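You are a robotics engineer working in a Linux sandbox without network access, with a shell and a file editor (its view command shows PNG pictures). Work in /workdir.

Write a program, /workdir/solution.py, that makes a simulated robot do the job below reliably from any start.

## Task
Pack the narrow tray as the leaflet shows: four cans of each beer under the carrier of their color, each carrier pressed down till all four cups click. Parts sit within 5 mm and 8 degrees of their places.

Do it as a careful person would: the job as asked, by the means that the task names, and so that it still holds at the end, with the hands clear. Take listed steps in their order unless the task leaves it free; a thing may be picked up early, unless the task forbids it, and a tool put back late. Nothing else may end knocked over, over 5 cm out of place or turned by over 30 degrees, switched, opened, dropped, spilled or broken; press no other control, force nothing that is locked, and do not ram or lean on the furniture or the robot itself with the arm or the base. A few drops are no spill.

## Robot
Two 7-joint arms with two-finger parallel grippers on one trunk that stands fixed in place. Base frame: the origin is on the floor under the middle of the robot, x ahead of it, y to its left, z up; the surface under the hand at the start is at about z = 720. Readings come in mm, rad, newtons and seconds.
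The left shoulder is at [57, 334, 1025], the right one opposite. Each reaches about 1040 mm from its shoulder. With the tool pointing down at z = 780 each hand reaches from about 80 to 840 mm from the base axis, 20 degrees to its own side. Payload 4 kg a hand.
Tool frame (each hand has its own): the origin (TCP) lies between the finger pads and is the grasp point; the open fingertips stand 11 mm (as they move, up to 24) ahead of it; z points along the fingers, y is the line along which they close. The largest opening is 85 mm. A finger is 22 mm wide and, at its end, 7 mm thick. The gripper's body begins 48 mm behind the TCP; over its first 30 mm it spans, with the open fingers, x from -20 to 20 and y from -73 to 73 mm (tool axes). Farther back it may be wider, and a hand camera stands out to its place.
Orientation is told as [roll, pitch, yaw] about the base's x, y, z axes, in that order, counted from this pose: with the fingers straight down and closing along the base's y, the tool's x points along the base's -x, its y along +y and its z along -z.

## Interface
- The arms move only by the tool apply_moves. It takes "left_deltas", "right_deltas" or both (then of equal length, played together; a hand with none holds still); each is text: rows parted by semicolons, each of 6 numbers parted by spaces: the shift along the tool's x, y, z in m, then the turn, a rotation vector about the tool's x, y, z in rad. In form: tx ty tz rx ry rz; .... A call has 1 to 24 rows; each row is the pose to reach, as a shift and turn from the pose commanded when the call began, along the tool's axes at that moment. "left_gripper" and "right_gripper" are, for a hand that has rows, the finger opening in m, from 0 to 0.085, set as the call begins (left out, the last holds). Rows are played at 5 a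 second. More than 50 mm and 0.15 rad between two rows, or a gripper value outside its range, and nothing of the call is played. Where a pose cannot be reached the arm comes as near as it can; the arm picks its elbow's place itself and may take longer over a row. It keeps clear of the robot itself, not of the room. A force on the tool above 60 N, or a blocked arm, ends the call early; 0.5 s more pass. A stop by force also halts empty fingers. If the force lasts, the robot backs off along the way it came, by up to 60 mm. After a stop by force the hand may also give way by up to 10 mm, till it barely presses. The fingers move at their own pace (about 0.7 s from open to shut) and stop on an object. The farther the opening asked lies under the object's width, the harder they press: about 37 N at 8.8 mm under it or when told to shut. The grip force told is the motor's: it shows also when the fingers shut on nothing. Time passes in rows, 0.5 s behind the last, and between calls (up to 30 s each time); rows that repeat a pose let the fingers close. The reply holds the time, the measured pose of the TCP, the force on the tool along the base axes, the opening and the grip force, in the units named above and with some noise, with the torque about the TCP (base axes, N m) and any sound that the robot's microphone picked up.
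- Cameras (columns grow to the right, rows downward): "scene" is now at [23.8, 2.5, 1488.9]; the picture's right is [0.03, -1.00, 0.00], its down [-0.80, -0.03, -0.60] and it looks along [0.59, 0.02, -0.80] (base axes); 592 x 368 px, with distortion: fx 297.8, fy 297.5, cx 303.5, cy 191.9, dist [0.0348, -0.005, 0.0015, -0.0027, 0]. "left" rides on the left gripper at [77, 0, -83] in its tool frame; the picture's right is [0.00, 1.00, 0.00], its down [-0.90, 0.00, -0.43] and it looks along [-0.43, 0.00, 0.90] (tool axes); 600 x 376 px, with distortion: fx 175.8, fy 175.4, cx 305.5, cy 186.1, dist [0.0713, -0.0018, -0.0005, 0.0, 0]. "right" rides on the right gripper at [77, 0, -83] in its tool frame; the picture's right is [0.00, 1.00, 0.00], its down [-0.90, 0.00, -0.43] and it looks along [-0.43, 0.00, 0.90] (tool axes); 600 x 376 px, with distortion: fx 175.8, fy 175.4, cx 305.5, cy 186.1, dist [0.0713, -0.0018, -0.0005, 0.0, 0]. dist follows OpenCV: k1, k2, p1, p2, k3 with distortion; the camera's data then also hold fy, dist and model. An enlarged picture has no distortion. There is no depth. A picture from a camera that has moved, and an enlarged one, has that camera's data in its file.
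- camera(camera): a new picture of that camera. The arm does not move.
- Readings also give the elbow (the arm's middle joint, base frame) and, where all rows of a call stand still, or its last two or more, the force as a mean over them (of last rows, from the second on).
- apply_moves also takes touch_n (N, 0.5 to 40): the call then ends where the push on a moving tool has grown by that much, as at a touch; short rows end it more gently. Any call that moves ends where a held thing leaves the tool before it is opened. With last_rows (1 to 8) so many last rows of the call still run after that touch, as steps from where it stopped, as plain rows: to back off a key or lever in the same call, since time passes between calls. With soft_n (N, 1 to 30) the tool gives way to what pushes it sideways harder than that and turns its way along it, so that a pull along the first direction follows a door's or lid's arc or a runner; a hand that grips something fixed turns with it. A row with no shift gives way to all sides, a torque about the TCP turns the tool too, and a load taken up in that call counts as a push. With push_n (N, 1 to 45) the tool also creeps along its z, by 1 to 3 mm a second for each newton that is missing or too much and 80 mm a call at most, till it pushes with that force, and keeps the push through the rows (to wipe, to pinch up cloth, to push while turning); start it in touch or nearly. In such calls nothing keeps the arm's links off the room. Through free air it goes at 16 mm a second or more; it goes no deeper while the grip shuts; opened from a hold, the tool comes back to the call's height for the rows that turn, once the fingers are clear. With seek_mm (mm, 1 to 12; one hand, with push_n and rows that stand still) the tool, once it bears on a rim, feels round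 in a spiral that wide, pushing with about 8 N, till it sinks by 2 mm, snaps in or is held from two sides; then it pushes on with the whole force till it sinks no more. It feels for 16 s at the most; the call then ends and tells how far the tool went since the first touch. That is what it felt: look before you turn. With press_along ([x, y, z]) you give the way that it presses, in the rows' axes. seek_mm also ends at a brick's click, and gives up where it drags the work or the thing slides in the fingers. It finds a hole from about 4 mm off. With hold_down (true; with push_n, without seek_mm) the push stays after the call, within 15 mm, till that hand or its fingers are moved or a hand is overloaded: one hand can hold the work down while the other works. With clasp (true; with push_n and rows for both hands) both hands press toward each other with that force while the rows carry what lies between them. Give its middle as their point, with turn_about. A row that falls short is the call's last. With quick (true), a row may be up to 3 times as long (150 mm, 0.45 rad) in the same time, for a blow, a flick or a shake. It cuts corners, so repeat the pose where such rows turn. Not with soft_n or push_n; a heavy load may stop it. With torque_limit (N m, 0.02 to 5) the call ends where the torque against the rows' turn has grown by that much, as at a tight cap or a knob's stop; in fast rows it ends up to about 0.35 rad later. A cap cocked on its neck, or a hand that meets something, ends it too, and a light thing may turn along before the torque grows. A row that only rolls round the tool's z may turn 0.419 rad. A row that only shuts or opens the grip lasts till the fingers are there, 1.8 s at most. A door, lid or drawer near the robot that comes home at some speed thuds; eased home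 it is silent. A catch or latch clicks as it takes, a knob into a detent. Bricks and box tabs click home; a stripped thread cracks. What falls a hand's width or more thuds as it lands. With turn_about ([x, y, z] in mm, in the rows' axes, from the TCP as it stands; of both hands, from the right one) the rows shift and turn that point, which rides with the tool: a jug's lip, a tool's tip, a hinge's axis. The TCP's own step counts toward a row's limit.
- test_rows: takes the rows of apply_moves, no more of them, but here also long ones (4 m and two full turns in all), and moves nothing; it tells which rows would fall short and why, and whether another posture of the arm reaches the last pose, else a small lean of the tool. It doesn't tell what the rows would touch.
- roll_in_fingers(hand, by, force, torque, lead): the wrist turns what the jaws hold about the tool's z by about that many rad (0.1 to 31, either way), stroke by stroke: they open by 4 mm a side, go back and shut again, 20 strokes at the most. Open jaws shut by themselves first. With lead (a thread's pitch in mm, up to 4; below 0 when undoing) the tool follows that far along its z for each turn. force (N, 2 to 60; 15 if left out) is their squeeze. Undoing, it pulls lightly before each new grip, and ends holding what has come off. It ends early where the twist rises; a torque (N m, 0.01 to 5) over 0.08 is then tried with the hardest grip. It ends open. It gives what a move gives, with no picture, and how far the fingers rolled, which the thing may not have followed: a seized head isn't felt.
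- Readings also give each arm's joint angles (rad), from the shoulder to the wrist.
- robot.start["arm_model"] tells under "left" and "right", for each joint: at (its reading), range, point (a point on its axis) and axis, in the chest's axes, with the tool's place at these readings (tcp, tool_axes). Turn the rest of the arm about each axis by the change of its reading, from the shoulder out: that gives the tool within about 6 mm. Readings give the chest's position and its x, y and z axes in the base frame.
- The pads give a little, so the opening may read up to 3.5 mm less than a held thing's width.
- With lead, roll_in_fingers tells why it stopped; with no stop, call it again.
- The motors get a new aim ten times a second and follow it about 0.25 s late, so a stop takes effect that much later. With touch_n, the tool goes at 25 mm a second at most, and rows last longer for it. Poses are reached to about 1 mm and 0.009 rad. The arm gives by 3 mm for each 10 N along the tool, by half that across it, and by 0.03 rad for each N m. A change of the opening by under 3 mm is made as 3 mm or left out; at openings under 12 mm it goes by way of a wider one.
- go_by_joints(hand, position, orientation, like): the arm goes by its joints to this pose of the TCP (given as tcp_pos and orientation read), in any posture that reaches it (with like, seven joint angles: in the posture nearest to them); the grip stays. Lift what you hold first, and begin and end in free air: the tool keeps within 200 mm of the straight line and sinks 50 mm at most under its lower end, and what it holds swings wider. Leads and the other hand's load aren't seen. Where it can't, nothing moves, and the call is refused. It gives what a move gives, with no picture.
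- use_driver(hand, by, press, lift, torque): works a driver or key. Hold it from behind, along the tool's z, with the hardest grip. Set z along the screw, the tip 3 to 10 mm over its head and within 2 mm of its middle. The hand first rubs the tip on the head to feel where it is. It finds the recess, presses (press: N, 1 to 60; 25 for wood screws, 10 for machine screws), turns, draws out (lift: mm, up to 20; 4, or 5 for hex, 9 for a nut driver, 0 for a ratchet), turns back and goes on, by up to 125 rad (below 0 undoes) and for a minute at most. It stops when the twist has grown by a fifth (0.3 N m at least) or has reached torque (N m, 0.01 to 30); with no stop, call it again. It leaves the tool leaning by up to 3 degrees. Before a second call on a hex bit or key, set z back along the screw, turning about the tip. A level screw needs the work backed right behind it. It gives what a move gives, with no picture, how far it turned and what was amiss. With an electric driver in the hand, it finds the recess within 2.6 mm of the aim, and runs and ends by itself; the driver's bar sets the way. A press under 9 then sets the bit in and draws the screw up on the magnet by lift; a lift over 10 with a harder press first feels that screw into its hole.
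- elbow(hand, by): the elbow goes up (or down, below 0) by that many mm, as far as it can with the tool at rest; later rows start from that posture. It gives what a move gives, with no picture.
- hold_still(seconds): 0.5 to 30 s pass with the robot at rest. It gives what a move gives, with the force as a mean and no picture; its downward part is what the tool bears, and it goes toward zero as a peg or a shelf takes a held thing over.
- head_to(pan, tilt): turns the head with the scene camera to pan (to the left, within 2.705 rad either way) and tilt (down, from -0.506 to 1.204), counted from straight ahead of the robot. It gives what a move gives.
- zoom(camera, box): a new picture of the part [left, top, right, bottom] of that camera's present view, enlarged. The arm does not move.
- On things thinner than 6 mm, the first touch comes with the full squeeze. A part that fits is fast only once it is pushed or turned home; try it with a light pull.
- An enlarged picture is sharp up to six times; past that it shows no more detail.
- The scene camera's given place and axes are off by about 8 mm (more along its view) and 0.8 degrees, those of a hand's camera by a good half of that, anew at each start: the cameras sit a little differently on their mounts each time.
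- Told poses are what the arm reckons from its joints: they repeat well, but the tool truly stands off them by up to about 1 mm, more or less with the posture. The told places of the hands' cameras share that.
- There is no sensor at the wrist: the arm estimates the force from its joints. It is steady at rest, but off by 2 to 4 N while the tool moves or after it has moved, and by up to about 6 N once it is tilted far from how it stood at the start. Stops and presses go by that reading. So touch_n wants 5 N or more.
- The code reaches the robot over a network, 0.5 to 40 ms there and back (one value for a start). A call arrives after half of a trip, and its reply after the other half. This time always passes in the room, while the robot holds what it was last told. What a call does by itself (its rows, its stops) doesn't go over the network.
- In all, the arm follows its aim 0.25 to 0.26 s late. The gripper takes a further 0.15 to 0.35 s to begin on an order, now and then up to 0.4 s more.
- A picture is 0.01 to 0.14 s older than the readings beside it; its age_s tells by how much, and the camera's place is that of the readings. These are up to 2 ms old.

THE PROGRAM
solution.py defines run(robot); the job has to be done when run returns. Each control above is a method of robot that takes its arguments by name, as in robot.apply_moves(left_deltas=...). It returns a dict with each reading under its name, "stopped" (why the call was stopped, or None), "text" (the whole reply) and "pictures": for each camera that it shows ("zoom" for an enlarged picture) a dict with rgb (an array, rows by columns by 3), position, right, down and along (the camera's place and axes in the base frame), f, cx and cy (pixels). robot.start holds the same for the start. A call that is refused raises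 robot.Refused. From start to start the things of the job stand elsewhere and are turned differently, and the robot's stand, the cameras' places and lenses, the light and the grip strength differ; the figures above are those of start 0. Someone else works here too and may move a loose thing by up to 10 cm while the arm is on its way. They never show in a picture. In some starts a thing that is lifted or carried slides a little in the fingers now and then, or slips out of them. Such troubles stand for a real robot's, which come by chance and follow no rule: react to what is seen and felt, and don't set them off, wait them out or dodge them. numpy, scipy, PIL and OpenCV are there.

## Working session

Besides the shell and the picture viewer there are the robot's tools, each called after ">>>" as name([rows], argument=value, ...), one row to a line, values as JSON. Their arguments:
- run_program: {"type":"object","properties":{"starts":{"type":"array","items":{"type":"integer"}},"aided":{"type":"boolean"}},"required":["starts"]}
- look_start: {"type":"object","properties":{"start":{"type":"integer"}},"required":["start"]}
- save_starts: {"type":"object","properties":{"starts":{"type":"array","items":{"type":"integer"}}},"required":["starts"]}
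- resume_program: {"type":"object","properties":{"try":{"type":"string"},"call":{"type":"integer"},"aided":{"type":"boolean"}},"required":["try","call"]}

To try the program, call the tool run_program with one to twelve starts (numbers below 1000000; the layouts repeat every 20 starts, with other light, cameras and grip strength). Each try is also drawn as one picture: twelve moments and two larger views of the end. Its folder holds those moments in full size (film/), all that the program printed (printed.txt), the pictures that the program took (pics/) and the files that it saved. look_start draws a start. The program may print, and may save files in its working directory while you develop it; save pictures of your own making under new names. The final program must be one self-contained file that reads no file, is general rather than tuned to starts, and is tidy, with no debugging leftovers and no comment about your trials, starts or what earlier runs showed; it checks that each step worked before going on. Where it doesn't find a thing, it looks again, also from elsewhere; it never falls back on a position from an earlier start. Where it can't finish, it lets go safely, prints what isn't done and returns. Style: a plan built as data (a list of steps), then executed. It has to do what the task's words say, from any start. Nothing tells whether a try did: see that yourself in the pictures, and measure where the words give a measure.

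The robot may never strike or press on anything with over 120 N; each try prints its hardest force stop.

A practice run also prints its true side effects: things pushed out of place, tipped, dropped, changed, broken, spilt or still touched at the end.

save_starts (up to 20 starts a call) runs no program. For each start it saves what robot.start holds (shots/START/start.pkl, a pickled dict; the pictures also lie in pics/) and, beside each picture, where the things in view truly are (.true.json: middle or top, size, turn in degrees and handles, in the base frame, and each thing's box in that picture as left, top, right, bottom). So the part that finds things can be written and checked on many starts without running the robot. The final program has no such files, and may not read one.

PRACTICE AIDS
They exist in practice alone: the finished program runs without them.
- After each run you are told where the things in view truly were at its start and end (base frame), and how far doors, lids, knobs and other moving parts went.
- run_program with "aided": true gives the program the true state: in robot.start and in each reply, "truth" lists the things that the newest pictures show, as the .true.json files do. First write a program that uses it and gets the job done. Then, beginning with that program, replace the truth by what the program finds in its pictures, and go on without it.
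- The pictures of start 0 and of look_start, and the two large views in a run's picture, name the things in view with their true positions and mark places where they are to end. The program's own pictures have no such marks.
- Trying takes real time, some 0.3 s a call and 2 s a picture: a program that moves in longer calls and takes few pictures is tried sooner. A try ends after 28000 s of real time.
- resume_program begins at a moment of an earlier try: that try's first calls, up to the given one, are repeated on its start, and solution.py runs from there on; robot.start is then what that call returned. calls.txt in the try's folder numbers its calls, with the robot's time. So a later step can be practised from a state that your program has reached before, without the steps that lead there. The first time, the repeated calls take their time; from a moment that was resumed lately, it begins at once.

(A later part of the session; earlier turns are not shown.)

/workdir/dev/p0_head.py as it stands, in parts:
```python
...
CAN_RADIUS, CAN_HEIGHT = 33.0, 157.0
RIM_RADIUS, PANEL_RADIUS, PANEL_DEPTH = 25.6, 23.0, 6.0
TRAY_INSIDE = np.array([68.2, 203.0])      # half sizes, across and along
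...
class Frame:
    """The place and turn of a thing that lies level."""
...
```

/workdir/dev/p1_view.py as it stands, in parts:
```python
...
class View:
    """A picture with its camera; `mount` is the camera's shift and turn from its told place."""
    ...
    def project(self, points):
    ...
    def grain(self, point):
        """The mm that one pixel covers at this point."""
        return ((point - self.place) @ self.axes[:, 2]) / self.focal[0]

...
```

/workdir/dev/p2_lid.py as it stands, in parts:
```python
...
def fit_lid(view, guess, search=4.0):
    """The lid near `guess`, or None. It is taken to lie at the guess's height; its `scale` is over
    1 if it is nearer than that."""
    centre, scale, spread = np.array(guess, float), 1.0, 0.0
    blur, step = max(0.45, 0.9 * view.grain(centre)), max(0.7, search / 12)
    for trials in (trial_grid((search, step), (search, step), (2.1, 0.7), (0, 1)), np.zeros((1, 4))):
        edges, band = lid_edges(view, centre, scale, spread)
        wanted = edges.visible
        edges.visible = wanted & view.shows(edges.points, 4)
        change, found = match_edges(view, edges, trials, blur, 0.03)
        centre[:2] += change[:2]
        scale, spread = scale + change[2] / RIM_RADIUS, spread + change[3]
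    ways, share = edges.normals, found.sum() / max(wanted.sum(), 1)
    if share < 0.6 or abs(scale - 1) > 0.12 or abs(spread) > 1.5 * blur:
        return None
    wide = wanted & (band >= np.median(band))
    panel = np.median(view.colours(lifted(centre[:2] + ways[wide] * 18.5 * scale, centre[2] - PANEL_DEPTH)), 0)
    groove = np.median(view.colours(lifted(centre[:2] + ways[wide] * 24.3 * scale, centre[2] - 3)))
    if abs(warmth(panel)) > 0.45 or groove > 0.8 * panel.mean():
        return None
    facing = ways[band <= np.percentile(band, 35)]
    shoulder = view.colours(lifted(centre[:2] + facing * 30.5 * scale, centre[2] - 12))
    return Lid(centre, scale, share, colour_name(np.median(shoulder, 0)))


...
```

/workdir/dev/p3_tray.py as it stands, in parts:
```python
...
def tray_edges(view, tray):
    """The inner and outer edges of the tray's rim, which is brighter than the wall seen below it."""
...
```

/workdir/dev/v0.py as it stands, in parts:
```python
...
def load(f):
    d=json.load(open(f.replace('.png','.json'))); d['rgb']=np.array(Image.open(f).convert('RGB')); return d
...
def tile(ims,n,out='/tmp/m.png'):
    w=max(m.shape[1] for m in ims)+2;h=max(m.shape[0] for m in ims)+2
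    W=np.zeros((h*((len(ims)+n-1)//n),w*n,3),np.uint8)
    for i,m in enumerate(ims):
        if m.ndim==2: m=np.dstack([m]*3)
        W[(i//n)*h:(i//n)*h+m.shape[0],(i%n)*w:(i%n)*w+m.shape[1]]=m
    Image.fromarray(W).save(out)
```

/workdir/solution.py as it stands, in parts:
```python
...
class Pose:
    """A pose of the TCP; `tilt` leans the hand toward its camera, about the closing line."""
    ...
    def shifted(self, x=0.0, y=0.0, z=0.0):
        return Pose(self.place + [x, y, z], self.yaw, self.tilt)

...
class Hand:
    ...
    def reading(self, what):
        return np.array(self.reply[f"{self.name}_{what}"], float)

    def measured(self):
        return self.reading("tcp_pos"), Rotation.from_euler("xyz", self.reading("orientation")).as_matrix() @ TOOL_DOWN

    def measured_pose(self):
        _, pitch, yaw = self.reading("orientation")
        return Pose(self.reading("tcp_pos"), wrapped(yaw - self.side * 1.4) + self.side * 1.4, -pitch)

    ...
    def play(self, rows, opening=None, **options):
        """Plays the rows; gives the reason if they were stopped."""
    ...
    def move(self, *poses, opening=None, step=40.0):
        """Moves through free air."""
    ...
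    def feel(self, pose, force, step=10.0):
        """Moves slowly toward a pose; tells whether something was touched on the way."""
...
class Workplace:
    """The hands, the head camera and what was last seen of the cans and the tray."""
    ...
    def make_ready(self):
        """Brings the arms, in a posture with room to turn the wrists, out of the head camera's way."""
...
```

```bash
cd /workdir/dev; cat p7_cans.py m1.py base.py t11.py t12.py t3.py
```

```text
# ---------------------------------------------------------------- moving cans

CARRY_RISE = CAN_HEIGHT + 22
WIDE_OPEN, JUST_OPEN, CAN_GRIP = 85.0, 73.0, 54.0


@dataclass
class Grasp:
    """How a hand holds a can: the lid's middle and the can's upward axis, in the tool's axes."""
    hand: Hand
    lid: np.ndarray
    axis: np.ndarray

    @property
    def foot(self):
        return self.lid - CAN_HEIGHT * self.axis


def best_pose(hand, lid, others, depth, tilt, opening, wanted_room, yaws):
    """The best way to have the fingers round the can under `lid`, as (cost, pose), or None."""
    outline, options = gripper_outline(opening), []
    others = [other for other in others if norm(other - lid) < 200]
    for yaw in yaws:
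        pose = Pose(lid - depth * UP, yaw, tilt)
        slack = min(hand.slack(pose), hand.slack(pose.shifted(z=CARRY_RISE)))
        gap = room(pose.place + outline @ pose.axes.T, others) if slack > 0 else 0
        if gap > 2:
            options.append((max(0, 25 - slack) / 10 + 6 * max(0, 1 - gap / wanted_room)
                            + 0.3 * abs(yaw - hand.heading(lid) - 0.2 * hand.side), pose))
    return min(options, key=lambda option: option[0], default=None)


def plan_transfers(place, can, target):
    """Ways to take a can to the target lid position, as (cost, hand, pick pose, set-down pose)."""
    others, plans = place.lids(without=can), []
    yaws = place.tray.yaw + np.radians(np.arange(-180, 181, 7.5))
    cramped = place.in_tray(can.centre)
    for hand in place.hands:
        for tilt in np.radians([0, 8, 14, 20, 25, 30]):
            for depth in (17.0, 14.0, 11.0, 8.0):
                pick = best_pose(hand, can.centre, others, depth, tilt, *((JUST_OPEN, 4) if cramped else (WIDE_OPEN, 10)), yaws)
                drop = pick and best_pose(hand, target, others, depth, tilt, JUST_OPEN, 4, yaws)
                if drop:
                    plans.append((pick[0] + drop[0] + 6 * tilt + (17 - depth) / 4, hand, pick[1], drop[1]))
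    return sorted(plans, key=lambda plan: plan[0])


def choose_transfer(place, cans, target):
    plans = sorted(((*plan, can) for can in cans for plan in plan_transfers(place, can, target)), key=lambda plan: plan[0])
    for cost, hand, pick, drop, can in plans[:12]:
        if hand.reaches(pick.shifted(z=80), pick, pick.shifted(z=CARRY_RISE), drop.shifted(z=CARRY_RISE), drop):
            debug("plan", hand.name, can.centre, "cost %.1f yaws %.0f %.0f tilt %.0f depth %.0f" % (cost, math.degrees(pick.yaw), math.degrees(drop.yaw), math.degrees(pick.tilt), can.centre[2] - pick.place[2]))
            return hand, can, pick, drop
    return None


def pick_can(place, hand, can, pose):
    """Closes the fingers on a can, having seen that it and its neighbours still stand as surveyed."""
    hand.move(pose.shifted(z=75), opening=JUST_OPEN if place.in_tray(can.centre) else WIDE_OPEN)
    view = hand.look(around(can.centre, 100))
    seen = find_lids(view, can.centre[:2] - 130, can.centre[:2] + 130, can.centre[2])
    own = [lid for lid in seen if norm(lid.centre - can.centre) < 8]
    debug("hover", [(l.centre - can.centre, round(l.scale, 3), l.colour) for l in own], len(seen))
    if not own or any(min(norm(lid.centre - known) for known in place.lids()) > 10 for lid in seen):
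        raise Setback("the cans don't stand as they did")
    pose = pose.shifted(*(own[0].centre - can.centre))
    hand.move(pose.shifted(z=40))
    if hand.feel(pose, 8.0):
        raise Setback("the fingers met something on the way down to the can")
    lid = fit_lid(hand.look(around(own[0].centre, 45)), own[0].centre)
    if not lid:
        raise Setback("the can is not between the fingers")
    debug("at can", lid.centre - own[0].centre, lid.scale, hand.reading("tcp_pos") - pose.place)
    hand.centre(np.zeros(3), lid.centre, within=0.8)
    width = hand.grip(CAN_GRIP)
    lid = fit_lid(hand.look(around(lid.centre, 45)), lid.centre)
    if not lid or abs(width - 2 * CAN_RADIUS) > 4:
        raise Setback("the fingers didn't close on the can")
    debug("held", hand.to_tool(lid.centre), lid.scale, width, hand.reading("grasp_force"))
    return Grasp(hand, hand.to_tool(lid.centre), hand.measured()[1].T @ UP), lid.scale


def check_grasp(grasp, scale):
    """Looks how the can hangs in the fingers now."""
    hand = grasp.hand
    expected = hand.to_base(grasp.lid)
    view = hand.look(around(expected, 45))
    lid = fit_lid(view, expected, 8.0)
    if not lid:
        raise Setback("the can has shifted in the fingers")
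    seen = hand.to_tool(view.place + (lid.centre - view.place) * scale / lid.scale)
    debug("in hand", seen - grasp.lid, lid.scale, lid.share, hand.reading("contact_force"))
    if norm(seen - grasp.lid) > 0.7:
        grasp.lid = seen


def roomiest_spot(slot, packed):
    """The spot near a slot, in the tray's own axes, where a can goes down clear of walls and cans."""
    spots = slot + trial_grid((5, 0.25), (5, 0.25))
    gaps = (TRAY_INSIDE - CAN_RADIUS - np.abs(spots)).min(1)
    for other in packed:
        gaps = np.minimum(gaps, norm(spots - other) - 2 * CAN_RADIUS)
    return spots[(np.minimum(gaps, 3.0) - 0.1 * norm(spots - slot)).argmax()]


def set_can(place, grasp, can, slot, pose):
    """Lowers the held can into its slot, from above the cans that stand round it, and lets go."""
    hand, packed = grasp.hand, place.packed(without=can)
    target = lifted(place.tray.to_base(slot), place.tray.centre[2])
    view = hand.look(np.r_[around(target, 150)[0], around(lifted(target, place.lid_level), 110)[0]])
    tray, share = fit_tray(view, place.tray, place.lids(without=can) + [hand.to_base(grasp.lid)], packed)
    debug("over slot", tray.centre - place.tray.centre, math.degrees(tray.yaw - place.tray.yaw), share)
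    if share < 0.55 or norm(tray.to_base(slot) - target[:2]) > 5:
        raise Setback("the tray doesn't lie as it did")
    floor = place.table + TRAY_FLOOR
    spot = tray.to_base(roomiest_spot(slot, packed))

    def lower(z, force, step=10.0):
        return hand.feel(hand.aim.shifted(z=z - hand.to_base(grasp.foot)[2]), force, step)

    beside = any(norm(other - slot) < 1.2 * PITCH for other in packed)
    for level in ([place.lid_level + 2] if beside else []) + [tray.centre[2] + 6, floor + 4]:
        hand.centre(grasp.foot, spot)
        touched = lower(level, 8.0)
        debug(" lower", touched, tray.to_own(hand.to_base(grasp.foot)) - slot, tray.to_own(hand.to_base(grasp.lid)) - slot, hand.to_base(grasp.foot)[2], hand.reading("contact_force"))
        if touched:
            raise Setback("the can met something on the way down")
    hand.centre((grasp.foot + grasp.lid) / 2, tray.to_base(slot), within=0.25)
    touched = lower(floor - 5, 6.0, 1.5)
    debug(" set", touched, tray.to_own(hand.to_base(grasp.foot)) - slot, tray.to_own(hand.to_base(grasp.lid)) - slot, hand.to_base(grasp.foot)[2] - floor, hand.reading("contact_force"))
    if not touched:
        raise Setback("the can didn't reach the tray's floor")
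    hand.grip(JUST_OPEN)
    hand.move(hand.aim.shifted(z=60), step=12.0)


def pack_can(place, colour, column, row):
    slot = slot_place(column, row)
    for attempt in range(3):
        place.survey() if attempt or not place.tray else None
        there = place.can_at(slot)
        if there:
            debug("RESULT", column, row, there.colour, place.tray.to_own(there.centre) - slot)
            return
        loose = [can for can in place.cans if can.colour == colour and not place.in_tray(can.centre)]
        left = [can for can in loose if place.tray.to_own(can.centre)[1] > 0]
        target = lifted(place.tray.to_base(slot), place.lid_level + TRAY_FLOOR)
        hand, can, pick, drop = choose_transfer(place, left or loose, target)
        grasp, scale = pick_can(place, hand, can, pick)
        hand.move(hand.aim.shifted(z=CARRY_RISE), step=30.0)
        hand.move(drop.shifted(z=CARRY_RISE))
        check_grasp(grasp, scale)
        set_can(place, grasp, can, slot, drop)


def debug(*a):
    print(*[round(float(x), 3) if isinstance(x, (float, np.floating)) else x for x in a])

def run(robot):
    np.set_printoptions(precision=2, suppress=True, linewidth=200)
    place = Workplace(robot)
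    place.make_ready()
    place.calibrate()
    for column in range(6):
        for row in range(2):
            pack_can(place, ("orange", "blue", "white")[column // 2], column, row)
    import pickle
    pickle.dump((place.table, place.head_mount, [h.mount for h in place.hands]), open("cal.pkl", "wb"))
import glob,os
_d=os.path.dirname(os.path.abspath('base.py'))
for _f in sorted(glob.glob('/workdir/dev/p[0-9]_*.py')): exec(compile(open(_f).read(),_f,'exec'))
from v0 import load, tile
import time,pickle,json
np.set_printoptions(precision=2,suppress=True,linewidth=200)
def top(v,low,high,step,z): return np.ascontiguousarray(v.colours(level_grid(low,high,step,z)).astype(np.uint8)[::-1,::-1])
def tri(views,pix):
    A=np.zeros((3,3));b=np.zeros(3)
    for v,p in zip(views,pix):
        q=cv2.undistortPoints(np.array([[p]],float),np.array([[v.focal[0],0,v.centre[0]],[0,v.focal[1],v.centre[1]],[0,0,1]]),v.dist).ravel()
        d=v.axes@np.r_[q,1]; d/=norm(d); M=np.eye(3)-np.outer(d,d); A+=M; b+=M@v.place
    return np.linalg.solve(A,b)
exec(open('base.py').read())
import sys
fs=sorted(glob.glob(f'../runs/{sys.argv[1]}/pics/*zoom.png'))[int(sys.argv[2]):int(sys.argv[3])]; ims=[]
for f in fs:
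    v=View(load(f)); L=find_lids(v,(250,-600),(850,600),877); im=v.rgb.astype(np.uint8).copy()
    print(f[-12:],' '.join('%s(%.0f %.0f s%.2f %.2f)'%(l.colour[0],*l.centre[:2],l.scale,l.share) for l in L))
    for l in L: cv2.putText(im,'%.2f'%l.share,tuple(v.project(l.centre).astype(int)),0,.7,(255,0,0),2)
    ims.append(cv2.resize(im,None,fx=.65,fy=.65,interpolation=cv2.INTER_AREA))
tile(ims,4)
exec(open('base.py').read())
M=pickle.load(open('mount0.pkl','rb'))
fs=[f'../runs/005_start0/pics/{n}_zoom.png' for n in ('005','008','012','022')]+sorted(glob.glob('../runs/008_start0/pics/*zoom.png'))[15:]
ims=[]
for f in fs:
    v=View(load(f),M['right'])
    for c in ([422.5,-276.5,877.],[557.2,-275.5,877.],[527.4,-405,877.]):
        c=np.array(c)
        if not v.shows(around(c,26)).all(): continue
        blur=max(.3,.9*v.grain(c)); out=[]
        e,band=lid_edges(v,c)
        for sgn in (1,-1):
            vis=e.visible&(e.signs==sgn)
            ch,fd=match_edges(v,Edges(e.points,e.normals,e.signs,e.design[:,:3],vis),trial_grid((3,.5),(3,.5),(2,.5)),blur,.03)
            out.append((ch,fd.sum()/vis.sum()))
        away=(c-v.place)[:2]/(v.place[2]-877); d=out[1][0][:2]-out[0][0][:2]
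        print(f[-12:-9],'blur %.2f slope %.2f'%(blur,norm(away)),'rim %.2f panel %.2f'%(RIM_RADIUS+out[0][0][2],PANEL_RADIUS*(1+out[1][0][2]/RIM_RADIUS)),'shift along %.2f'%(d@away/norm(away)),'rimshift %.2f'%(out[0][0][:2]@away/norm(away)),'%.2f %.2f'%(out[0][1],out[1][1]))
        if f[-12:-9] in('012','046','056','043'):
            g=top(v,c[:2]-32,c[:2]+32,.16,877)
            for p in v.at_height(e.points[e.visible],877): cv2.circle(g,(int((c[1]+32-p[1])/.16),int((c[0]+32-p[0])/.16)),1,(255,0,0),-1)
            ims.append(g)
tile(ims[:8],4)
exec(open('p0_head.py').read()+open('p1_view.py').read()+open('p2_lid.py').read())
from v0 import load, tile
import glob,time,pickle
np.set_printoptions(precision=3,suppress=True,linewidth=200)
fs=sorted(glob.glob('../runs/004_start0/pics/*.png'))[8:]
out={}
for name,group in (('right',fs[:24]),('left',fs[24:])):
  for kind in ('zoom',name):
    views=[View(load(f)) for f in group if kind in f]
    mount=np.zeros(6); z=877.
    for it in range(2):
        obs=[];P=[]
        for v in views:
            v.remount(mount)
            for l in find_lids(v,(300,-560),(800,560),z):
                if l.share<0.8: continue
                k=[i for i,p in enumerate(P) if norm(p-l.centre[:2])<30]
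                if not k: P.append(l.centre[:2]); k=[len(P)-1]
                obs.append((v,k[0],(l.centre-v.place)@v.axes,l))
        def res(x):
            r=[]
            for v in views: v.remount(x[:6])
            for v,k,ray,l in obs:
                r+=list(v.at_height(v.place+v.axes@ray,x[6])[:2]-x[7+2*k:9+2*k])
            return np.r_[r,x[:3]/20,x[3:6]/0.03,(x[6]-877)*3]
        s=least_squares(res,np.r_[mount,z,np.ravel(P)],loss='soft_l1',f_scale=0.5)
        mount=s.x[:6]; z=s.x[6]; r=res(s.x)[:-7]
    print(name,kind,len(obs),'mount',mount[:3],np.degrees(mount[3:]),'z',z,'rms',r.std(),'max',abs(r).max(),'scale',np.mean([o[3].scale for o in obs]),np.std([o[3].scale for o in obs]))
    print(np.round(s.x[7:].reshape(-1,2),1).tolist())
    if kind=='zoom': print(np.round(r.reshape(-1,2),1).tolist()); out[name]=mount
pickle.dump(out,open('mount0.pkl','wb'))
```

```bash
cd /workdir/dev; sed -i 's/RIM_RADIUS, PANEL_RADIUS, PANEL_DEPTH = 25.6, 23.0, 6.0/RIM_RADIUS, PANEL_RADIUS, PANEL_DEPTH = 25.55, 23.3, 4.1/' p0_head.py; sed -i 's/centre\[2\] - 3)))/centre[2] - 2)))/' p2_lid.py; cat v0.py; python t11.py 008_start0 0 24; cp mount0.pkl mount0_old.pkl; python t3.py; python t12.py
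```

```text
import numpy as np, cv2, json, glob
from PIL import Image
def load(f):
    d=json.load(open(f.replace('.png','.json'))); d['rgb']=np.array(Image.open(f).convert('RGB')); return d
class Cam:
    def __init__(s,d):
        s.rgb=d['rgb']; s.p=np.array(d['position'],float); s.R=np.array([d['right'],d['down'],d['along']],float).T
        s.fx=d['f']; s.fy=d.get('fy',d['f']); s.cx=d['cx']; s.cy=d['cy']; s.k=np.array(d.get('dist',[0]*5),float)
    def proj(s,X):
        c=(np.asarray(X,float)-s.p)@s.R; z=np.maximum(c[...,2],1e-3); x=c[...,0]/z; y=c[...,1]/z; r=np.minimum(x*x+y*y,9); k=s.k
        g=1+k[0]*r+k[1]*r*r+k[4]*r**3
        return np.stack([s.fx*(x*g+2*k[2]*x*y+k[3]*(r+2*x*x))+s.cx, s.fy*(y*g+k[2]*(r+2*y*y)+2*k[3]*x*y)+s.cy],-1)
    def rect(s,z,x0,x1,y0,y1,res):
        xs=np.arange(x1,x0,-res); ys=np.arange(y1,y0,-res); X,Y=np.meshgrid(xs,ys,indexing='ij')
        uv=s.proj(np.stack([X,Y,np.full_like(X,z)],-1)).astype(np.float32)
        return cv2.remap(s.rgb,uv[...,0],uv[...,1],cv2.INTER_CUBIC)
def tile(ims,n,out='/tmp/m.png'):
    w=max(m.shape[1] for m in ims)+2;h=max(m.shape[0] for m in ims)+2
    W=np.zeros((h*((len(ims)+n-1)//n),w*n,3),np.uint8)
    for i,m in enumerate(ims):
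        if m.ndim==2: m=np.dstack([m]*3)
        W[(i//n)*h:(i//n)*h+m.shape[0],(i%n)*w:(i%n)*w+m.shape[1]]=m
    Image.fromarray(W).save(out)
008_zoom.png o(414 -287 s1.02 1.00) b(409 -398 s1.02 1.00) o(519 -420 s1.02 1.00) w(551 -288 s1.02 0.83)
009_zoom.png o(414 -287 s1.02 1.00) o(528 279 s1.02 0.99) w(551 -288 s1.01 0.89) b(398 304 s1.01 0.71)
010_zoom.png b(397 304 s1.02 0.99) o(528 279 s1.02 1.00) w(390 439 s1.02 1.00)
011_zoom.png o(519 -421 s1.02 1.00) b(663 -299 s1.01 1.00) w(551 -288 s1.01 0.96) w(674 -426 s1.01 0.99)
012_zoom.png 
013_zoom.png o(529 278 s1.02 1.00) o(739 364 s1.02 0.99) b(576 427 s1.01 1.00) w(633 292 s1.01 0.96)
014_zoom.png o(528 278 s1.02 0.99) b(397 304 s1.02 0.99) w(390 438 s1.02 1.00) o(739 364 s1.01 0.99) b(576 427 s1.01 0.99) w(633 292 s1.02 0.99)
017_zoom.png b(571 434 s1.03 0.93) o(525 282 s1.03 0.96) b(391 305 s1.03 0.98) w(633 297 s1.02 0.93)
021_zoom.png w(381 439 s1.02 0.99) o(523 281 s1.01 0.97) b(570 432 s1.02 0.83) b(390 304 s1.02 0.82) w(630 297 s1.01 0.84)
024_zoom.png o(525 280 s1.02 1.00) b(572 433 s1.03 0.96) b(392 303 s1.02 1.00) w(383 438 s1.03 0.93) w(632 296 s1.02 0.88)
027_zoom.png o(525 279 s1.03 1.00) b(571 432 s1.04 0.93) w(632 295 s1.03 0.99) b(391 302 s1.03 1.00) w(382 439 s1.04 0.84)
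031_zoom.png o(526 277 s1.02 1.00) w(632 293 s1.02 1.00) b(572 429 s1.05 0.82) b(393 300 s1.02 0.88)
034_zoom.png o(526 278 s1.03 1.00) w(633 294 s1.03 1.00) b(573 431 s1.04 0.96) b(392 301 s1.03 0.92) w(382 439 s1.01 0.79)
037_zoom.png w(633 295 s1.03 0.97) b(573 431 s1.04 0.96) o(527 279 s1.02 0.95) w(383 439 s1.03 0.67)
040_zoom.png o(414 -287 s1.02 1.00) o(518 -421 s1.02 1.00) b(409 -398 s1.02 1.00) b(663 -299 s1.02 1.00) w(551 -289 s1.02 0.99) w(674 -426 s1.01 0.99)
043_zoom.png o(422 -269 s1.05 1.00) b(420 -382 s1.04 1.00) o(532 -402 s1.03 1.00) w(562 -267 s1.04 0.96)
046_zoom.png o(424 -273 s1.05 1.00) b(422 -386 s1.05 1.00) o(536 -406 s1.04 1.00) w(567 -270 s1.05 0.97)
050_zoom.png o(425 -277 s1.03 1.00) o(534 -408 s1.03 1.00) b(679 -283 s1.03 1.00) w(564 -275 s1.03 1.00) b(423 -388 s1.02 1.00)
053_zoom.png o(531 -411 s1.03 1.00) b(676 -285 s1.04 1.00) w(561 -277 s1.03 1.00) o(423 -279 s1.02 0.94) b(420 -390 s1.02 0.91) w(690 -414 s1.03 0.61)
056_zoom.png b(676 -288 s1.06 0.86) w(559 -280 s1.05 1.00) w(692 -419 s1.05 0.87) o(419 -281 s1.04 0.91) o(530 -416 s1.04 0.79) b(417 -395 s1.04 0.67)
060_zoom.png w(557 -278 s1.04 1.00) b(673 -286 s1.05 0.85) w(688 -416 s1.05 1.00) o(527 -413 s1.04 0.89) o(418 -280 s1.03 0.91)
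063_zoom.png b(669 -286 s1.03 0.95) w(683 -415 s1.04 1.00) w(554 -278 s1.03 0.96) o(524 -412 s1.03 0.86) o(416 -280 s1.02 0.76) b(413 -392 s1.02 0.78)
right zoom 25 mount [ 0.386 -4.33   6.648] [ 0.166 -0.657  0.074] z 877.0020314165101 rms 0.1279070305268415 max 0.40071906181651684 scale 0.9981504208257438 0.0026633101246844996
[[527.5, -404.9], [422.4, -276.5], [419.9, -384.9], [557.2, -275.5], [668.0, -283.6], [681.3, -407.8]]
[[0.1, -0.3], [0.0, -0.3], [-0.1, -0.3], [-0.0, -0.4], [0.0, 0.0], [-0.1, 0.1], [-0.1, 0.0], [0.1, -0.0], [-0.0, -0.1], [-0.0, -0.1], [-0.1, 0.1], [-0.1, 0.1], [-0.1, 0.0], [0.2, 0.2], [0.0, 0.0], [0.1, 0.2], [0.1, 0.1], [-0.2, 0.1], [-0.0, 0.1], [-0.2, 0.1], [-0.0, 0.0], [0.1, 0.1], [0.0, 0.1], [0.1, 0.2], [0.0, -0.0]]
right right 47 mount [ 0.637 -4.218  6.581] [ 0.098 -0.674  0.109] z 877.002086173365 rms 0.22666212809883884 max 0.7290135858132771 scale 0.9927526480202505 0.006735310742203378
[[527.6, -404.9], [422.5, -276.3], [420.0, -384.7], [668.0, -283.9], [681.4, -408.2], [557.3, -275.4], [629.2, 296.4]]
left zoom 21 mount [-2.333  3.082  7.677] [ 0.395  0.258 -0.019] z 877.0015549108872 rms 0.0984539925039288 max 0.25370873028754204 scale 1.0003791032501994 0.004209635109326411
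[[527.1, 282.1], [571.9, 430.2], [396.9, 304.0], [630.5, 297.7], [387.8, 436.7]]
[[0.1, 0.1], [0.1, 0.0], [0.1, -0.0], [-0.0, -0.0], [-0.1, -0.0], [-0.2, 0.0], [-0.3, 0.0], [0.1, -0.1], [0.0, -0.1], [-0.1, 0.1], [0.1, -0.0], [0.2, -0.0], [0.1, -0.0], [0.2, 0.0], [-0.2, -0.0], [-0.1, 0.1], [-0.0, -0.0], [-0.1, 0.0], [-0.0, 0.0], [-0.1, 0.1], [-0.0, -0.1]]
left left 39 mount [-1.983  3.055  7.877] [ 0.306  0.248 -0.053] z 877.0013138718647 rms 0.2046224176445983 max 0.7404979369190414 scale 0.998664096427749 0.009939746675729343
[[571.7, 430.2], [397.2, 304.2], [387.9, 436.5], [734.4, 372.6], [527.3, 282.3], [630.5, 298.0], [669.2, -281.7], [558.5, -273.4]]
005 blur 0.30 slope 0.62 rim 25.78 panel 23.11 shift along -0.11 rimshift 0.24 1.00 1.00
008 blur 0.30 slope 1.41 rim 25.77 panel 23.05 shift along -0.43 rimshift 0.12 1.00 0.81
012 blur 0.30 slope 1.38 rim 25.86 panel 23.13 shift along -0.37 rimshift 0.13 1.00 0.78
022 blur 0.30 slope 1.41 rim 25.71 panel 22.99 shift along -0.40 rimshift -0.83 1.00 0.89
043 blur 0.69 slope 0.57 rim 25.69 panel 23.28 shift along 0.22 rimshift -0.36 1.00 1.00
043 blur 0.87 slope 0.79 rim 25.48 panel 23.15 shift along 0.88 rimshift -0.72 1.00 1.00
043 blur 0.76 slope 0.41 rim 25.33 panel 23.15 shift along 0.40 rimshift 0.13 1.00 1.00
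046 blur 0.41 slope 0.54 rim 25.67 panel 23.22 shift along 0.01 rimshift -0.09 1.00 1.00
046 blur 0.69 slope 1.38 rim 25.33 panel 23.10 shift along 0.43 rimshift -0.56 1.00 0.94
046 blur 0.69 slope 1.34 rim 25.38 panel 23.16 shift along 0.46 rimshift -0.43 1.00 1.00
050 blur 0.51 slope 0.14 rim 25.63 panel 23.16 shift along 0.02 rimshift -0.13 1.00 1.00
050 blur 0.59 slope 0.41 rim 25.49 panel 23.21 shift along 0.20 rimshift -0.16 1.00 1.00
050 blur 0.67 slope 0.63 rim 25.66 panel 23.32 shift along 0.27 rimshift -0.41 1.00 1.00
053 blur 0.53 slope 0.56 rim 25.63 panel 23.19 shift along -0.03 rimshift 0.30 1.00 0.89
053 blur 0.52 slope 0.29 rim 25.67 panel 23.26 shift along 0.02 rimshift 0.54 1.00 1.00
053 blur 0.54 slope 0.28 rim 25.61 panel 23.13 shift along 0.06 rimshift -0.62 1.00 1.00
056 blur 0.49 slope 1.04 rim 25.70 panel 23.12 shift along -0.00 rimshift 0.38 1.00 0.81
056 blur 0.47 slope 0.68 rim 25.81 panel 23.22 shift along 0.16 rimshift -0.05 1.00 1.00
056 blur 0.71 slope 1.47 rim 25.48 panel 25.69 shift along -1.33 rimshift -0.36 1.00 0.54
060 blur 0.64 slope 0.84 rim 25.53 panel 23.07 shift along 0.12 rimshift -0.11 1.00 0.82
060 blur 0.55 slope 0.14 rim 25.65 panel 23.15 shift along 0.16 rimshift -0.31 1.00 1.00
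060 blur 0.72 slope 0.77 rim 25.47 panel 23.00 shift along 0.40 rimshift -0.63 1.00 0.78
063 blur 0.86 slope 0.90 rim 25.43 panel 22.93 shift along 0.46 rimshift -0.58 0.71 0.76
063 blur 0.72 slope 0.35 rim 25.63 panel 23.05 shift along 0.48 rimshift -0.48 1.00 0.95
063 blur 0.83 slope 0.66 rim 25.40 panel 22.92 shift along 0.61 rimshift -0.77 1.00 0.72
```

```bash
cd /workdir/dev; sed -i 's/RIM_RADIUS, PANEL_RADIUS, PANEL_DEPTH = 25.55, 23.3, 4.1/RIM_RADIUS, PANEL_RADIUS, PANEL_DEPTH = 25.65, 23.15, 4.1/' p0_head.py; cat p[0-9]_*.py m1.py > ../solution.py; python -c "import ast;ast.parse(open('/workdir/solution.py').read())"
```

```text
(no output)
```

>>> run_program(starts=[0])

```text
start 0: the program crashed; ended at 107 s after 104 calls; force stops 0; side effects: case amber is still touched; picture: runs/009_start0/film.png
truly, at the start (base frame, mm): 
truly, at the end (base frame, mm): 
adjust 63 {'left': 23, 'right': 28, 'scene': 12} median 0.157 max 0.505 z 876.38 [[-2.35  3.52  8.27  0.52  0.3   0.07]
 [ 0.27 -5.13  6.64  0.06 -0.66  0.16]
 [ 3.87  2.97 15.2   0.44 -0.81 -0.75]]
adjust 68 {'left': 26, 'right': 30, 'scene': 12} median 0.169 max 0.531 z 876.325 [[-2.22  3.48  8.28  0.48  0.26  0.05]
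 [ 0.22 -5.16  6.67  0.05 -0.63  0.14]
 [ 4.04  2.91 15.22  0.42 -0.81 -0.75]]
survey tray [581.59   8.16 777.02] 2.917 0.754
survey cans 12 b[397. 304.] o[527. 282.] w[388. 437.] b[572. 430.] o[735. 372.] w[630. 298.] o[ 422. -276.] b[ 420. -385.] o[ 528. -405.] b[ 668. -284.] w[ 557. -275.] w[ 682. -408.]
plan left [526.9  282.31 876.32] cost 0.0 yaws 3 -5 tilt 0 depth 17
hover [(array([ 0.92, -0.24,  0.  ]), np.float64(1.003), 'orange')] 1
at can [0.65 0.14 0.  ] 1.01 [ 0.18 -0.28 -0.02]
held [ -0.2    0.19 -16.82] 1.009 65.5 37.0
in hand [ 0.05 -0.   -0.26] 1.013 1.0 [-1.5 -0.4 -4.8]
over slot [-1.34  0.43  0.  ] 0.153 0.681
 lower False [-1.74  0.53] [-1.74  0.53] 782.525 [-0.6  0.8 -5.3]
 lower False [-0.74  0.48] [-0.74  0.48] 726.225 [-2.1  1.1 -4.6]
 set True [0.94 0.47] [0.63 0.51] 0.601 [-2.3 -0.9 -1.7]
survey tray [581.39   8.23 777.02] 3.002 0.681
survey cans 12 o[ 32.4 167.6] b[397. 304.] w[388. 437.] b[572. 430.] o[735. 372.] w[630. 298.] o[ 422. -276.] b[ 420. -385.] b[ 668. -284.] o[ 528. -405.] w[ 557. -275.] w[ 682. -408.]
RESULT 0 0 orange [-0.93  1.14]
plan left [734.96 372.25 876.32] cost 1.5 yaws 18 -4 tilt 14 depth 17
hover [(array([-0.08,  0.28,  0.  ]), np.float64(1.007), 'orange')] 1
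at can [0.7  0.27 0.  ] 1.013 [-0.18 -0.33 -0.12]
held [ -4.19   0.36 -16.09] 1.012 65.1 36.6
in hand [-0.19  0.09  0.25] 1.008 0.926 [-0.9 -0.9 -6.4]
over slot [-0.42 -4.83  0.  ] 0.176 0.814
Traceback (most recent call last):
  File "solution.py", line 993, in run
    pack_can(place, ("orange", "blue", "white")[column // 2], column, row)
    ~~~~~~~~^^^^^^^^^^^^^^^^^^^^^^^^^^^^^^^^^^^^^^^^^^^^^^^^^^^^^^^^^^^^^^
  File "solution.py", line 980, in pack_can
    set_can(place, grasp, can, slot, drop)
    ~~~~~~~^^^^^^^^^^^^^^^^^^^^^^^^^^^^^^^
  File "solution.py", line 941, in set_can
    raise Setback("the tray doesn't lie as it did")
<run_path>.Setback: the tray doesn't lie as it did
```

View /workdir/runs/009_start0/film.png

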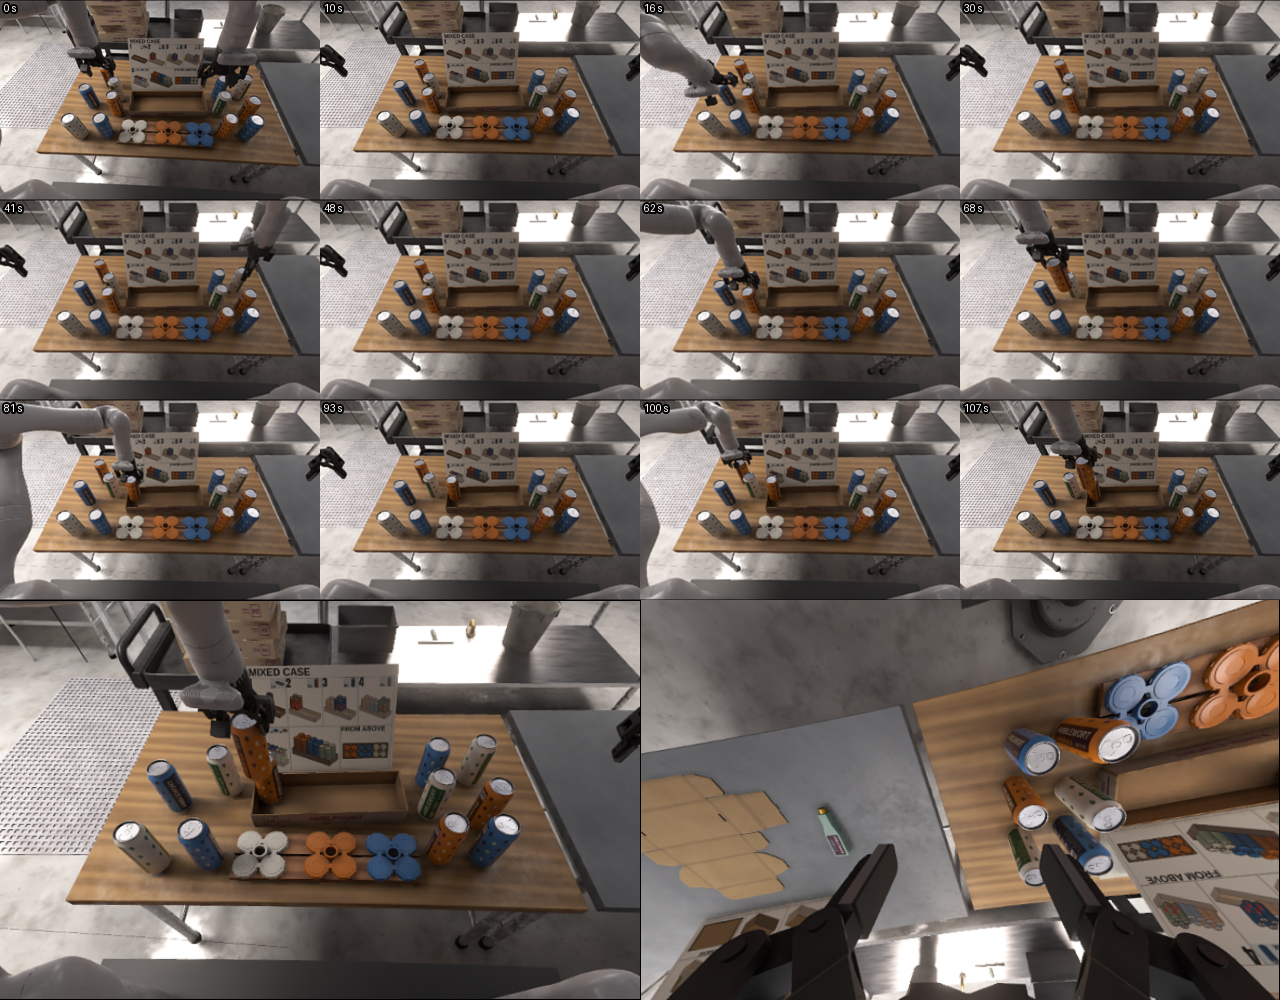

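```bash
cd /workdir/runs/009_start0; ls pics | tail -30; tail -45 calls.txt | cut -c1-200
```

```text
069_zoom.json
069_zoom.png
070_zoom.json
070_zoom.png
073_zoom.json
073_zoom.png
077_zoom.json
077_zoom.png
079_zoom.json
079_zoom.png
083_zoom.json
083_zoom.png
084_zoom.json
084_zoom.png
103_zoom.json
103_zoom.png
104_zoom.json
104_zoom.png
105_zoom.json
105_zoom.png
108_zoom.json
108_zoom.png
112_zoom.json
112_zoom.png
115_zoom.json
115_zoom.png
119_zoom.json
119_zoom.png
120_zoom.json
120_zoom.png
60 57.3 s zoom
61 57.6 s zoom
62 57.7 s zoom
63 58.2 s test_rows
64 60.5 s apply_moves
65 60.5 s zoom
66 61.6 s apply_moves
67 63.7 s apply_moves
68 63.7 s zoom
69 65.6 s apply_moves
70 65.6 s zoom
71 67.5 s apply_moves
72 69.2 s apply_moves
73 69.2 s zoom
74 69.2 s zoom
75 70.2 s apply_moves
76 75.6 s apply_moves
77 76.5 s apply_moves
78 77.4 s apply_moves
79 78.3 s apply_moves
80 81.1 s apply_moves
81 82.0 s apply_moves
82 82.9 s apply_moves
83 83.8 s apply_moves
84 85.6 s apply_moves
85 87.5 s apply_moves
86 89.3 s apply_moves
87 90.2 s apply_moves
88 92.8 s apply_moves
89 92.8 s zoom
90 93.3 s zoom
91 93.4 s zoom
92 93.8 s test_rows
93 96.6 s apply_moves
94 96.6 s zoom
95 97.7 s apply_moves
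96 99.8 s apply_moves
97 99.8 s zoom
98 100.7 s apply_moves
99 102.8 s apply_moves
100 102.8 s zoom
101 104.8 s apply_moves
102 107.1 s apply_moves
103 107.1 s zoom
104 107.1 s zoom
```

```bash
cd /workdir/dev; cat > t13.py <<'EOF'
exec(open('base.py').read())
R='../runs/009_start0/pics/'
mL=np.r_[-2.22,3.48,8.28,np.radians([0.48,0.26,0.05])]; mS=np.r_[4.04,2.91,15.22,np.radians([0.42,-0.81,-0.75])]
ims=[]
tray=Frame(np.array([581.39,8.23,777.02]),math.radians(3.0))
for n,m in (('084',mL),('120',mL),('103',mS)):
    v=View(load(R+n+'_zoom.png'),m); print(v.size, v.grain(tray.centre), v.place)
    im=v.rgb.astype(np.uint8).copy()
    e=tray_edges(v,tray)
    for p,s in zip(v.project(e.points),e.signs): cv2.circle(im,tuple(np.rint(p).astype(int)),1,(0,255,0) if s else (255,0,0),-1)
    ims+= [v.rgb.astype(np.uint8),im]
tile(ims,2)
EOF
python t13.py
```

```text
[600 377] 0.8773159506093681 [ 536.72  179.06 1117.13]
[600 377] 0.9394052816651306 [ 452.67  177.09 1097.34]
[592 373] 0.893080725324211 [  28.46   -3.93 1472.77]
```

View /tmp/m.png

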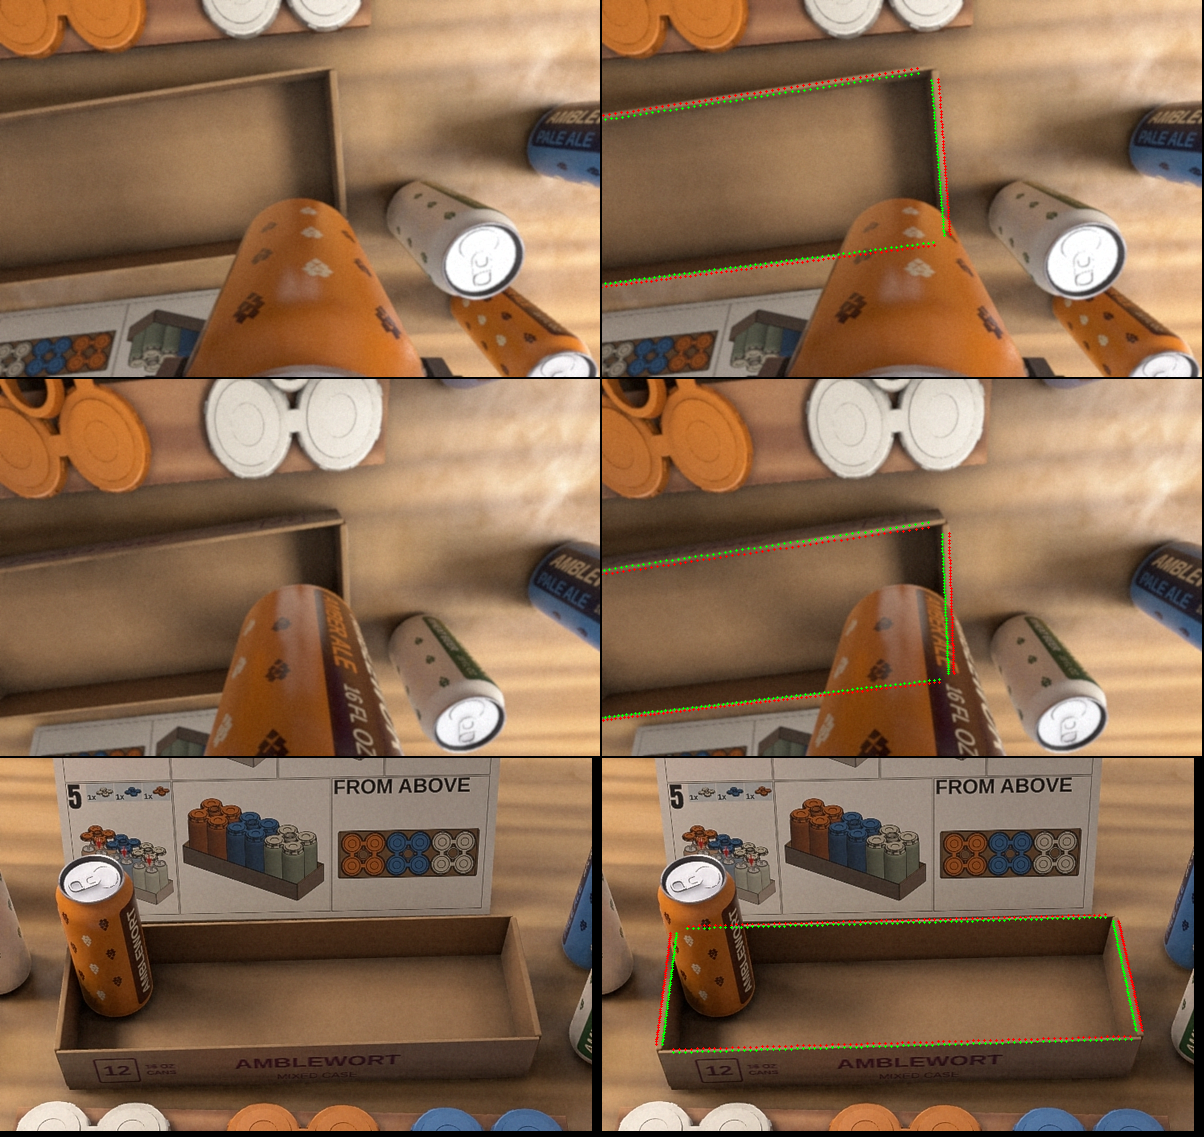

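```bash
cd /workdir/dev; cat > e4.py <<'EOF'

def debug(*a):
    print(*[round(float(x), 3) if isinstance(x, (float, np.floating)) else x for x in a])

def run(robot):
    np.set_printoptions(precision=2, suppress=True, linewidth=200)
    place = Workplace(robot)
    place.make_ready()
    h = place.hands[0]
    def rep(t):
        m = h.measured_pose()
        debug(t, "aim", h.aim.place, "err", m.place - h.aim.place, "ori", (h.reading("orientation") - [0, -h.aim.tilt, h.aim.yaw]) * 1000, "F", h.reading("contact_force"), "t", h.reply["time_s"])
    for y, tilt in ((175, 0), (-30, 0.25)):
        h.move(Pose(np.array([600., y, 1100]), -0.1, tilt)); rep("arrive")
        h.play([h.aim] * 3); rep("wait")
        h.move(h.aim.shifted(x=-1.5)); rep("x-1.5")
        h.feel(h.aim.shifted(z=-90), 8); rep("feel 90")
        h.play([h.aim] * 3); rep("wait")
        h.move(h.aim.shifted(x=-1.0)); rep("x-1")
        h.feel(h.aim.shifted(z=-55), 8); rep("feel 55")
        h.move(h.aim.shifted(x=-0.5)); rep("x-.5")
        h.move(h.aim.shifted(x=-0.5)); rep("x-.5")
        h.move(h.aim.shifted(x=-0.5)); rep("x-.5")
        h.feel(h.aim.shifted(z=-4), 8, 1.5); rep("feel 4")
        h.move(h.aim.shifted(x=0.5)); rep("x+.5")
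        h.move(h.aim.shifted(x=0.5)); rep("x+.5")
        h.move(h.aim.shifted(x=0.5)); rep("x+.5")
        h.move(h.aim.shifted(y=0.5)); rep("y+.5")
        h.move(h.aim.shifted(y=0.5)); rep("y+.5")
        h.move(h.aim.shifted(y=0.5)); rep("y+.5")
        h.move(h.aim.shifted(z=-4)); rep("z-4")
        h.move(h.aim.shifted(z=4)); rep("z+4")
        h.move(h.aim.shifted(z=60), step=12); rep("z+60")
        h.move(h.aim.shifted(z=-60), step=12); rep("z-60")
    print(h.reply["text"])
EOF
cat p[0-9]_*.py e4.py > ../solution.py
```

```text
(no output)
```

>>> run_program(starts=[0])

```text
start 0: the program ran to its end; ended at 66 s after 48 calls; force stops 0; side effects: none; picture: runs/010_start0/film.png
truly, at the start (base frame, mm): 
truly, at the end (base frame, mm): 
 aim [ 598.5  -30.  1010. ] err [-0.6  0.2  0.3] ori [-3. -2.  1.] F [ 1.2 -0.2  2.2] t 46.7
wait aim [ 598.5  -30.  1010. ] err [-0.6  0.1  0.2] ori [-3. -2.  1.] F [1.1 0.  2.1] t 47.9
x-1 aim [ 597.5  -30.  1010. ] err [-0.3  0.4  0.2] ori [-3. -3.  1.] F [ 1.5 -0.5  2. ] t 48.8
feel 55 aim [597.5 -30.  955. ] err [-0.5  0.7 -0.4] ori [-3. -2.  1.] F [-2.4 -0.2 -0.7] t 51.5
x-.5 aim [597. -30. 955.] err [-0.2  0.5  0.1] ori [-3. -2.  1.] F [-2.5 -0.1 -0.8] t 52.4
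x-.5 aim [596.5 -30.  955. ] err [0.3 0.5 0.1] ori [-3. -2.  1.] F [-2.5  0.  -0.7] t 53.3
x-.5 aim [596. -30. 955.] err [-0.2  0.5  0.3] ori [-3. -2.  1.] F [-2.  -0.3 -1.4] t 54.2
feel 4 aim [596. -30. 951.] err [-0.1  0.4 -0.2] ori [-3. -2.  1.] F [-1.4  0.9  0.1] t 55.3
x+.5 aim [596.5 -30.  951. ] err [-0.6  0.4  0.1] ori [-3. -2.  1.] F [-1.4  1.   0. ] t 56.2
x+.5 aim [597. -30. 951.] err [-0.1  0.3  0.1] ori [-3. -2.  1.] F [-1.   0.8  0.5] t 57.2
x+.5 aim [597.5 -30.  951. ] err [-0.6  0.4  0.2] ori [-3. -2.  1.] F [-1.   0.6  0.4] t 58.1
y+.5 aim [597.5 -29.5 951. ] err [-0.6 -0.1  0.2] ori [-3. -2.  1.] F [-1.   0.7  0.4] t 59.0
y+.5 aim [597.5 -29.  951. ] err [-0.7  0.3  0.1] ori [-3. -2.  1.] F [-0.7  0.1  1.4] t 59.9
y+.5 aim [597.5 -28.5 951. ] err [-0.7 -0.3  0.1] ori [-3. -2.  1.] F [-0.6  0.1  1.2] t 60.8
z-4 aim [597.5 -28.5 947. ] err [-0.2 -0.3 -0.3] ori [-3. -2.  1.] F [ 0.3 -0.7  1. ] t 61.7
z+4 aim [597.5 -28.5 951. ] err [-0.2 -0.3  0.4] ori [-3. -2.  1.] F [-0.5 -0.1  0.2] t 62.6
z+60 aim [ 597.5  -28.5 1011. ] err [-0.4 -0.1 -0.1] ori [-3. -2.  1.] F [ 0.  -1.  -1.5] t 64.3
z-60 aim [597.5 -28.5 951. ] err [-0.2  0.3  0. ] ori [-3. -2.  1.] F [-2.2 -0.8 -1. ] t 66.1
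time_s: 66.1
left_tcp_pos: [597.3, -28.2, 951.0]
left_orientation: [-0.003, -0.252, -0.099]
left_contact_force: [-2.2, -0.8, -1.0]
left_ft_torque: [0.13, -0.23, 0.0]
left_grip_width: 85.1
left_grasp_force: 0.0
left_joint angles: [0.215, 0.948, -1.077, 1.119, 1.021, 1.351, 2.073]
left_elbow: [393.0, 267.1, 1275.0]
right_tcp_pos: [400.2, -499.8, 1100.2]
right_orientation: [0.004, 0.0, -0.197]
right_contact_force: [1.2, -1.4, 1.2]
right_ft_torque: [0.37, 0.22, -0.08]
right_grip_width: 85.1
right_grasp_force: 0.1
right_joint angles: [-1.377, 0.588, -1.593, 1.478, 0.588, 1.658, 2.786]
right_elbow: [92.0, -556.1, 1378.0]
left joints allow a turn about the tool's z of: [1.047, -6.109]
chest position: [-0.1, -0.1, 1024.8]
chest axes: [[1.0, 0.0, 0.0], [0.0, 1.0, 0.0], [0.0, 0.0, 1.0]]
head pan, tilt: [0.0, 0.96]
```

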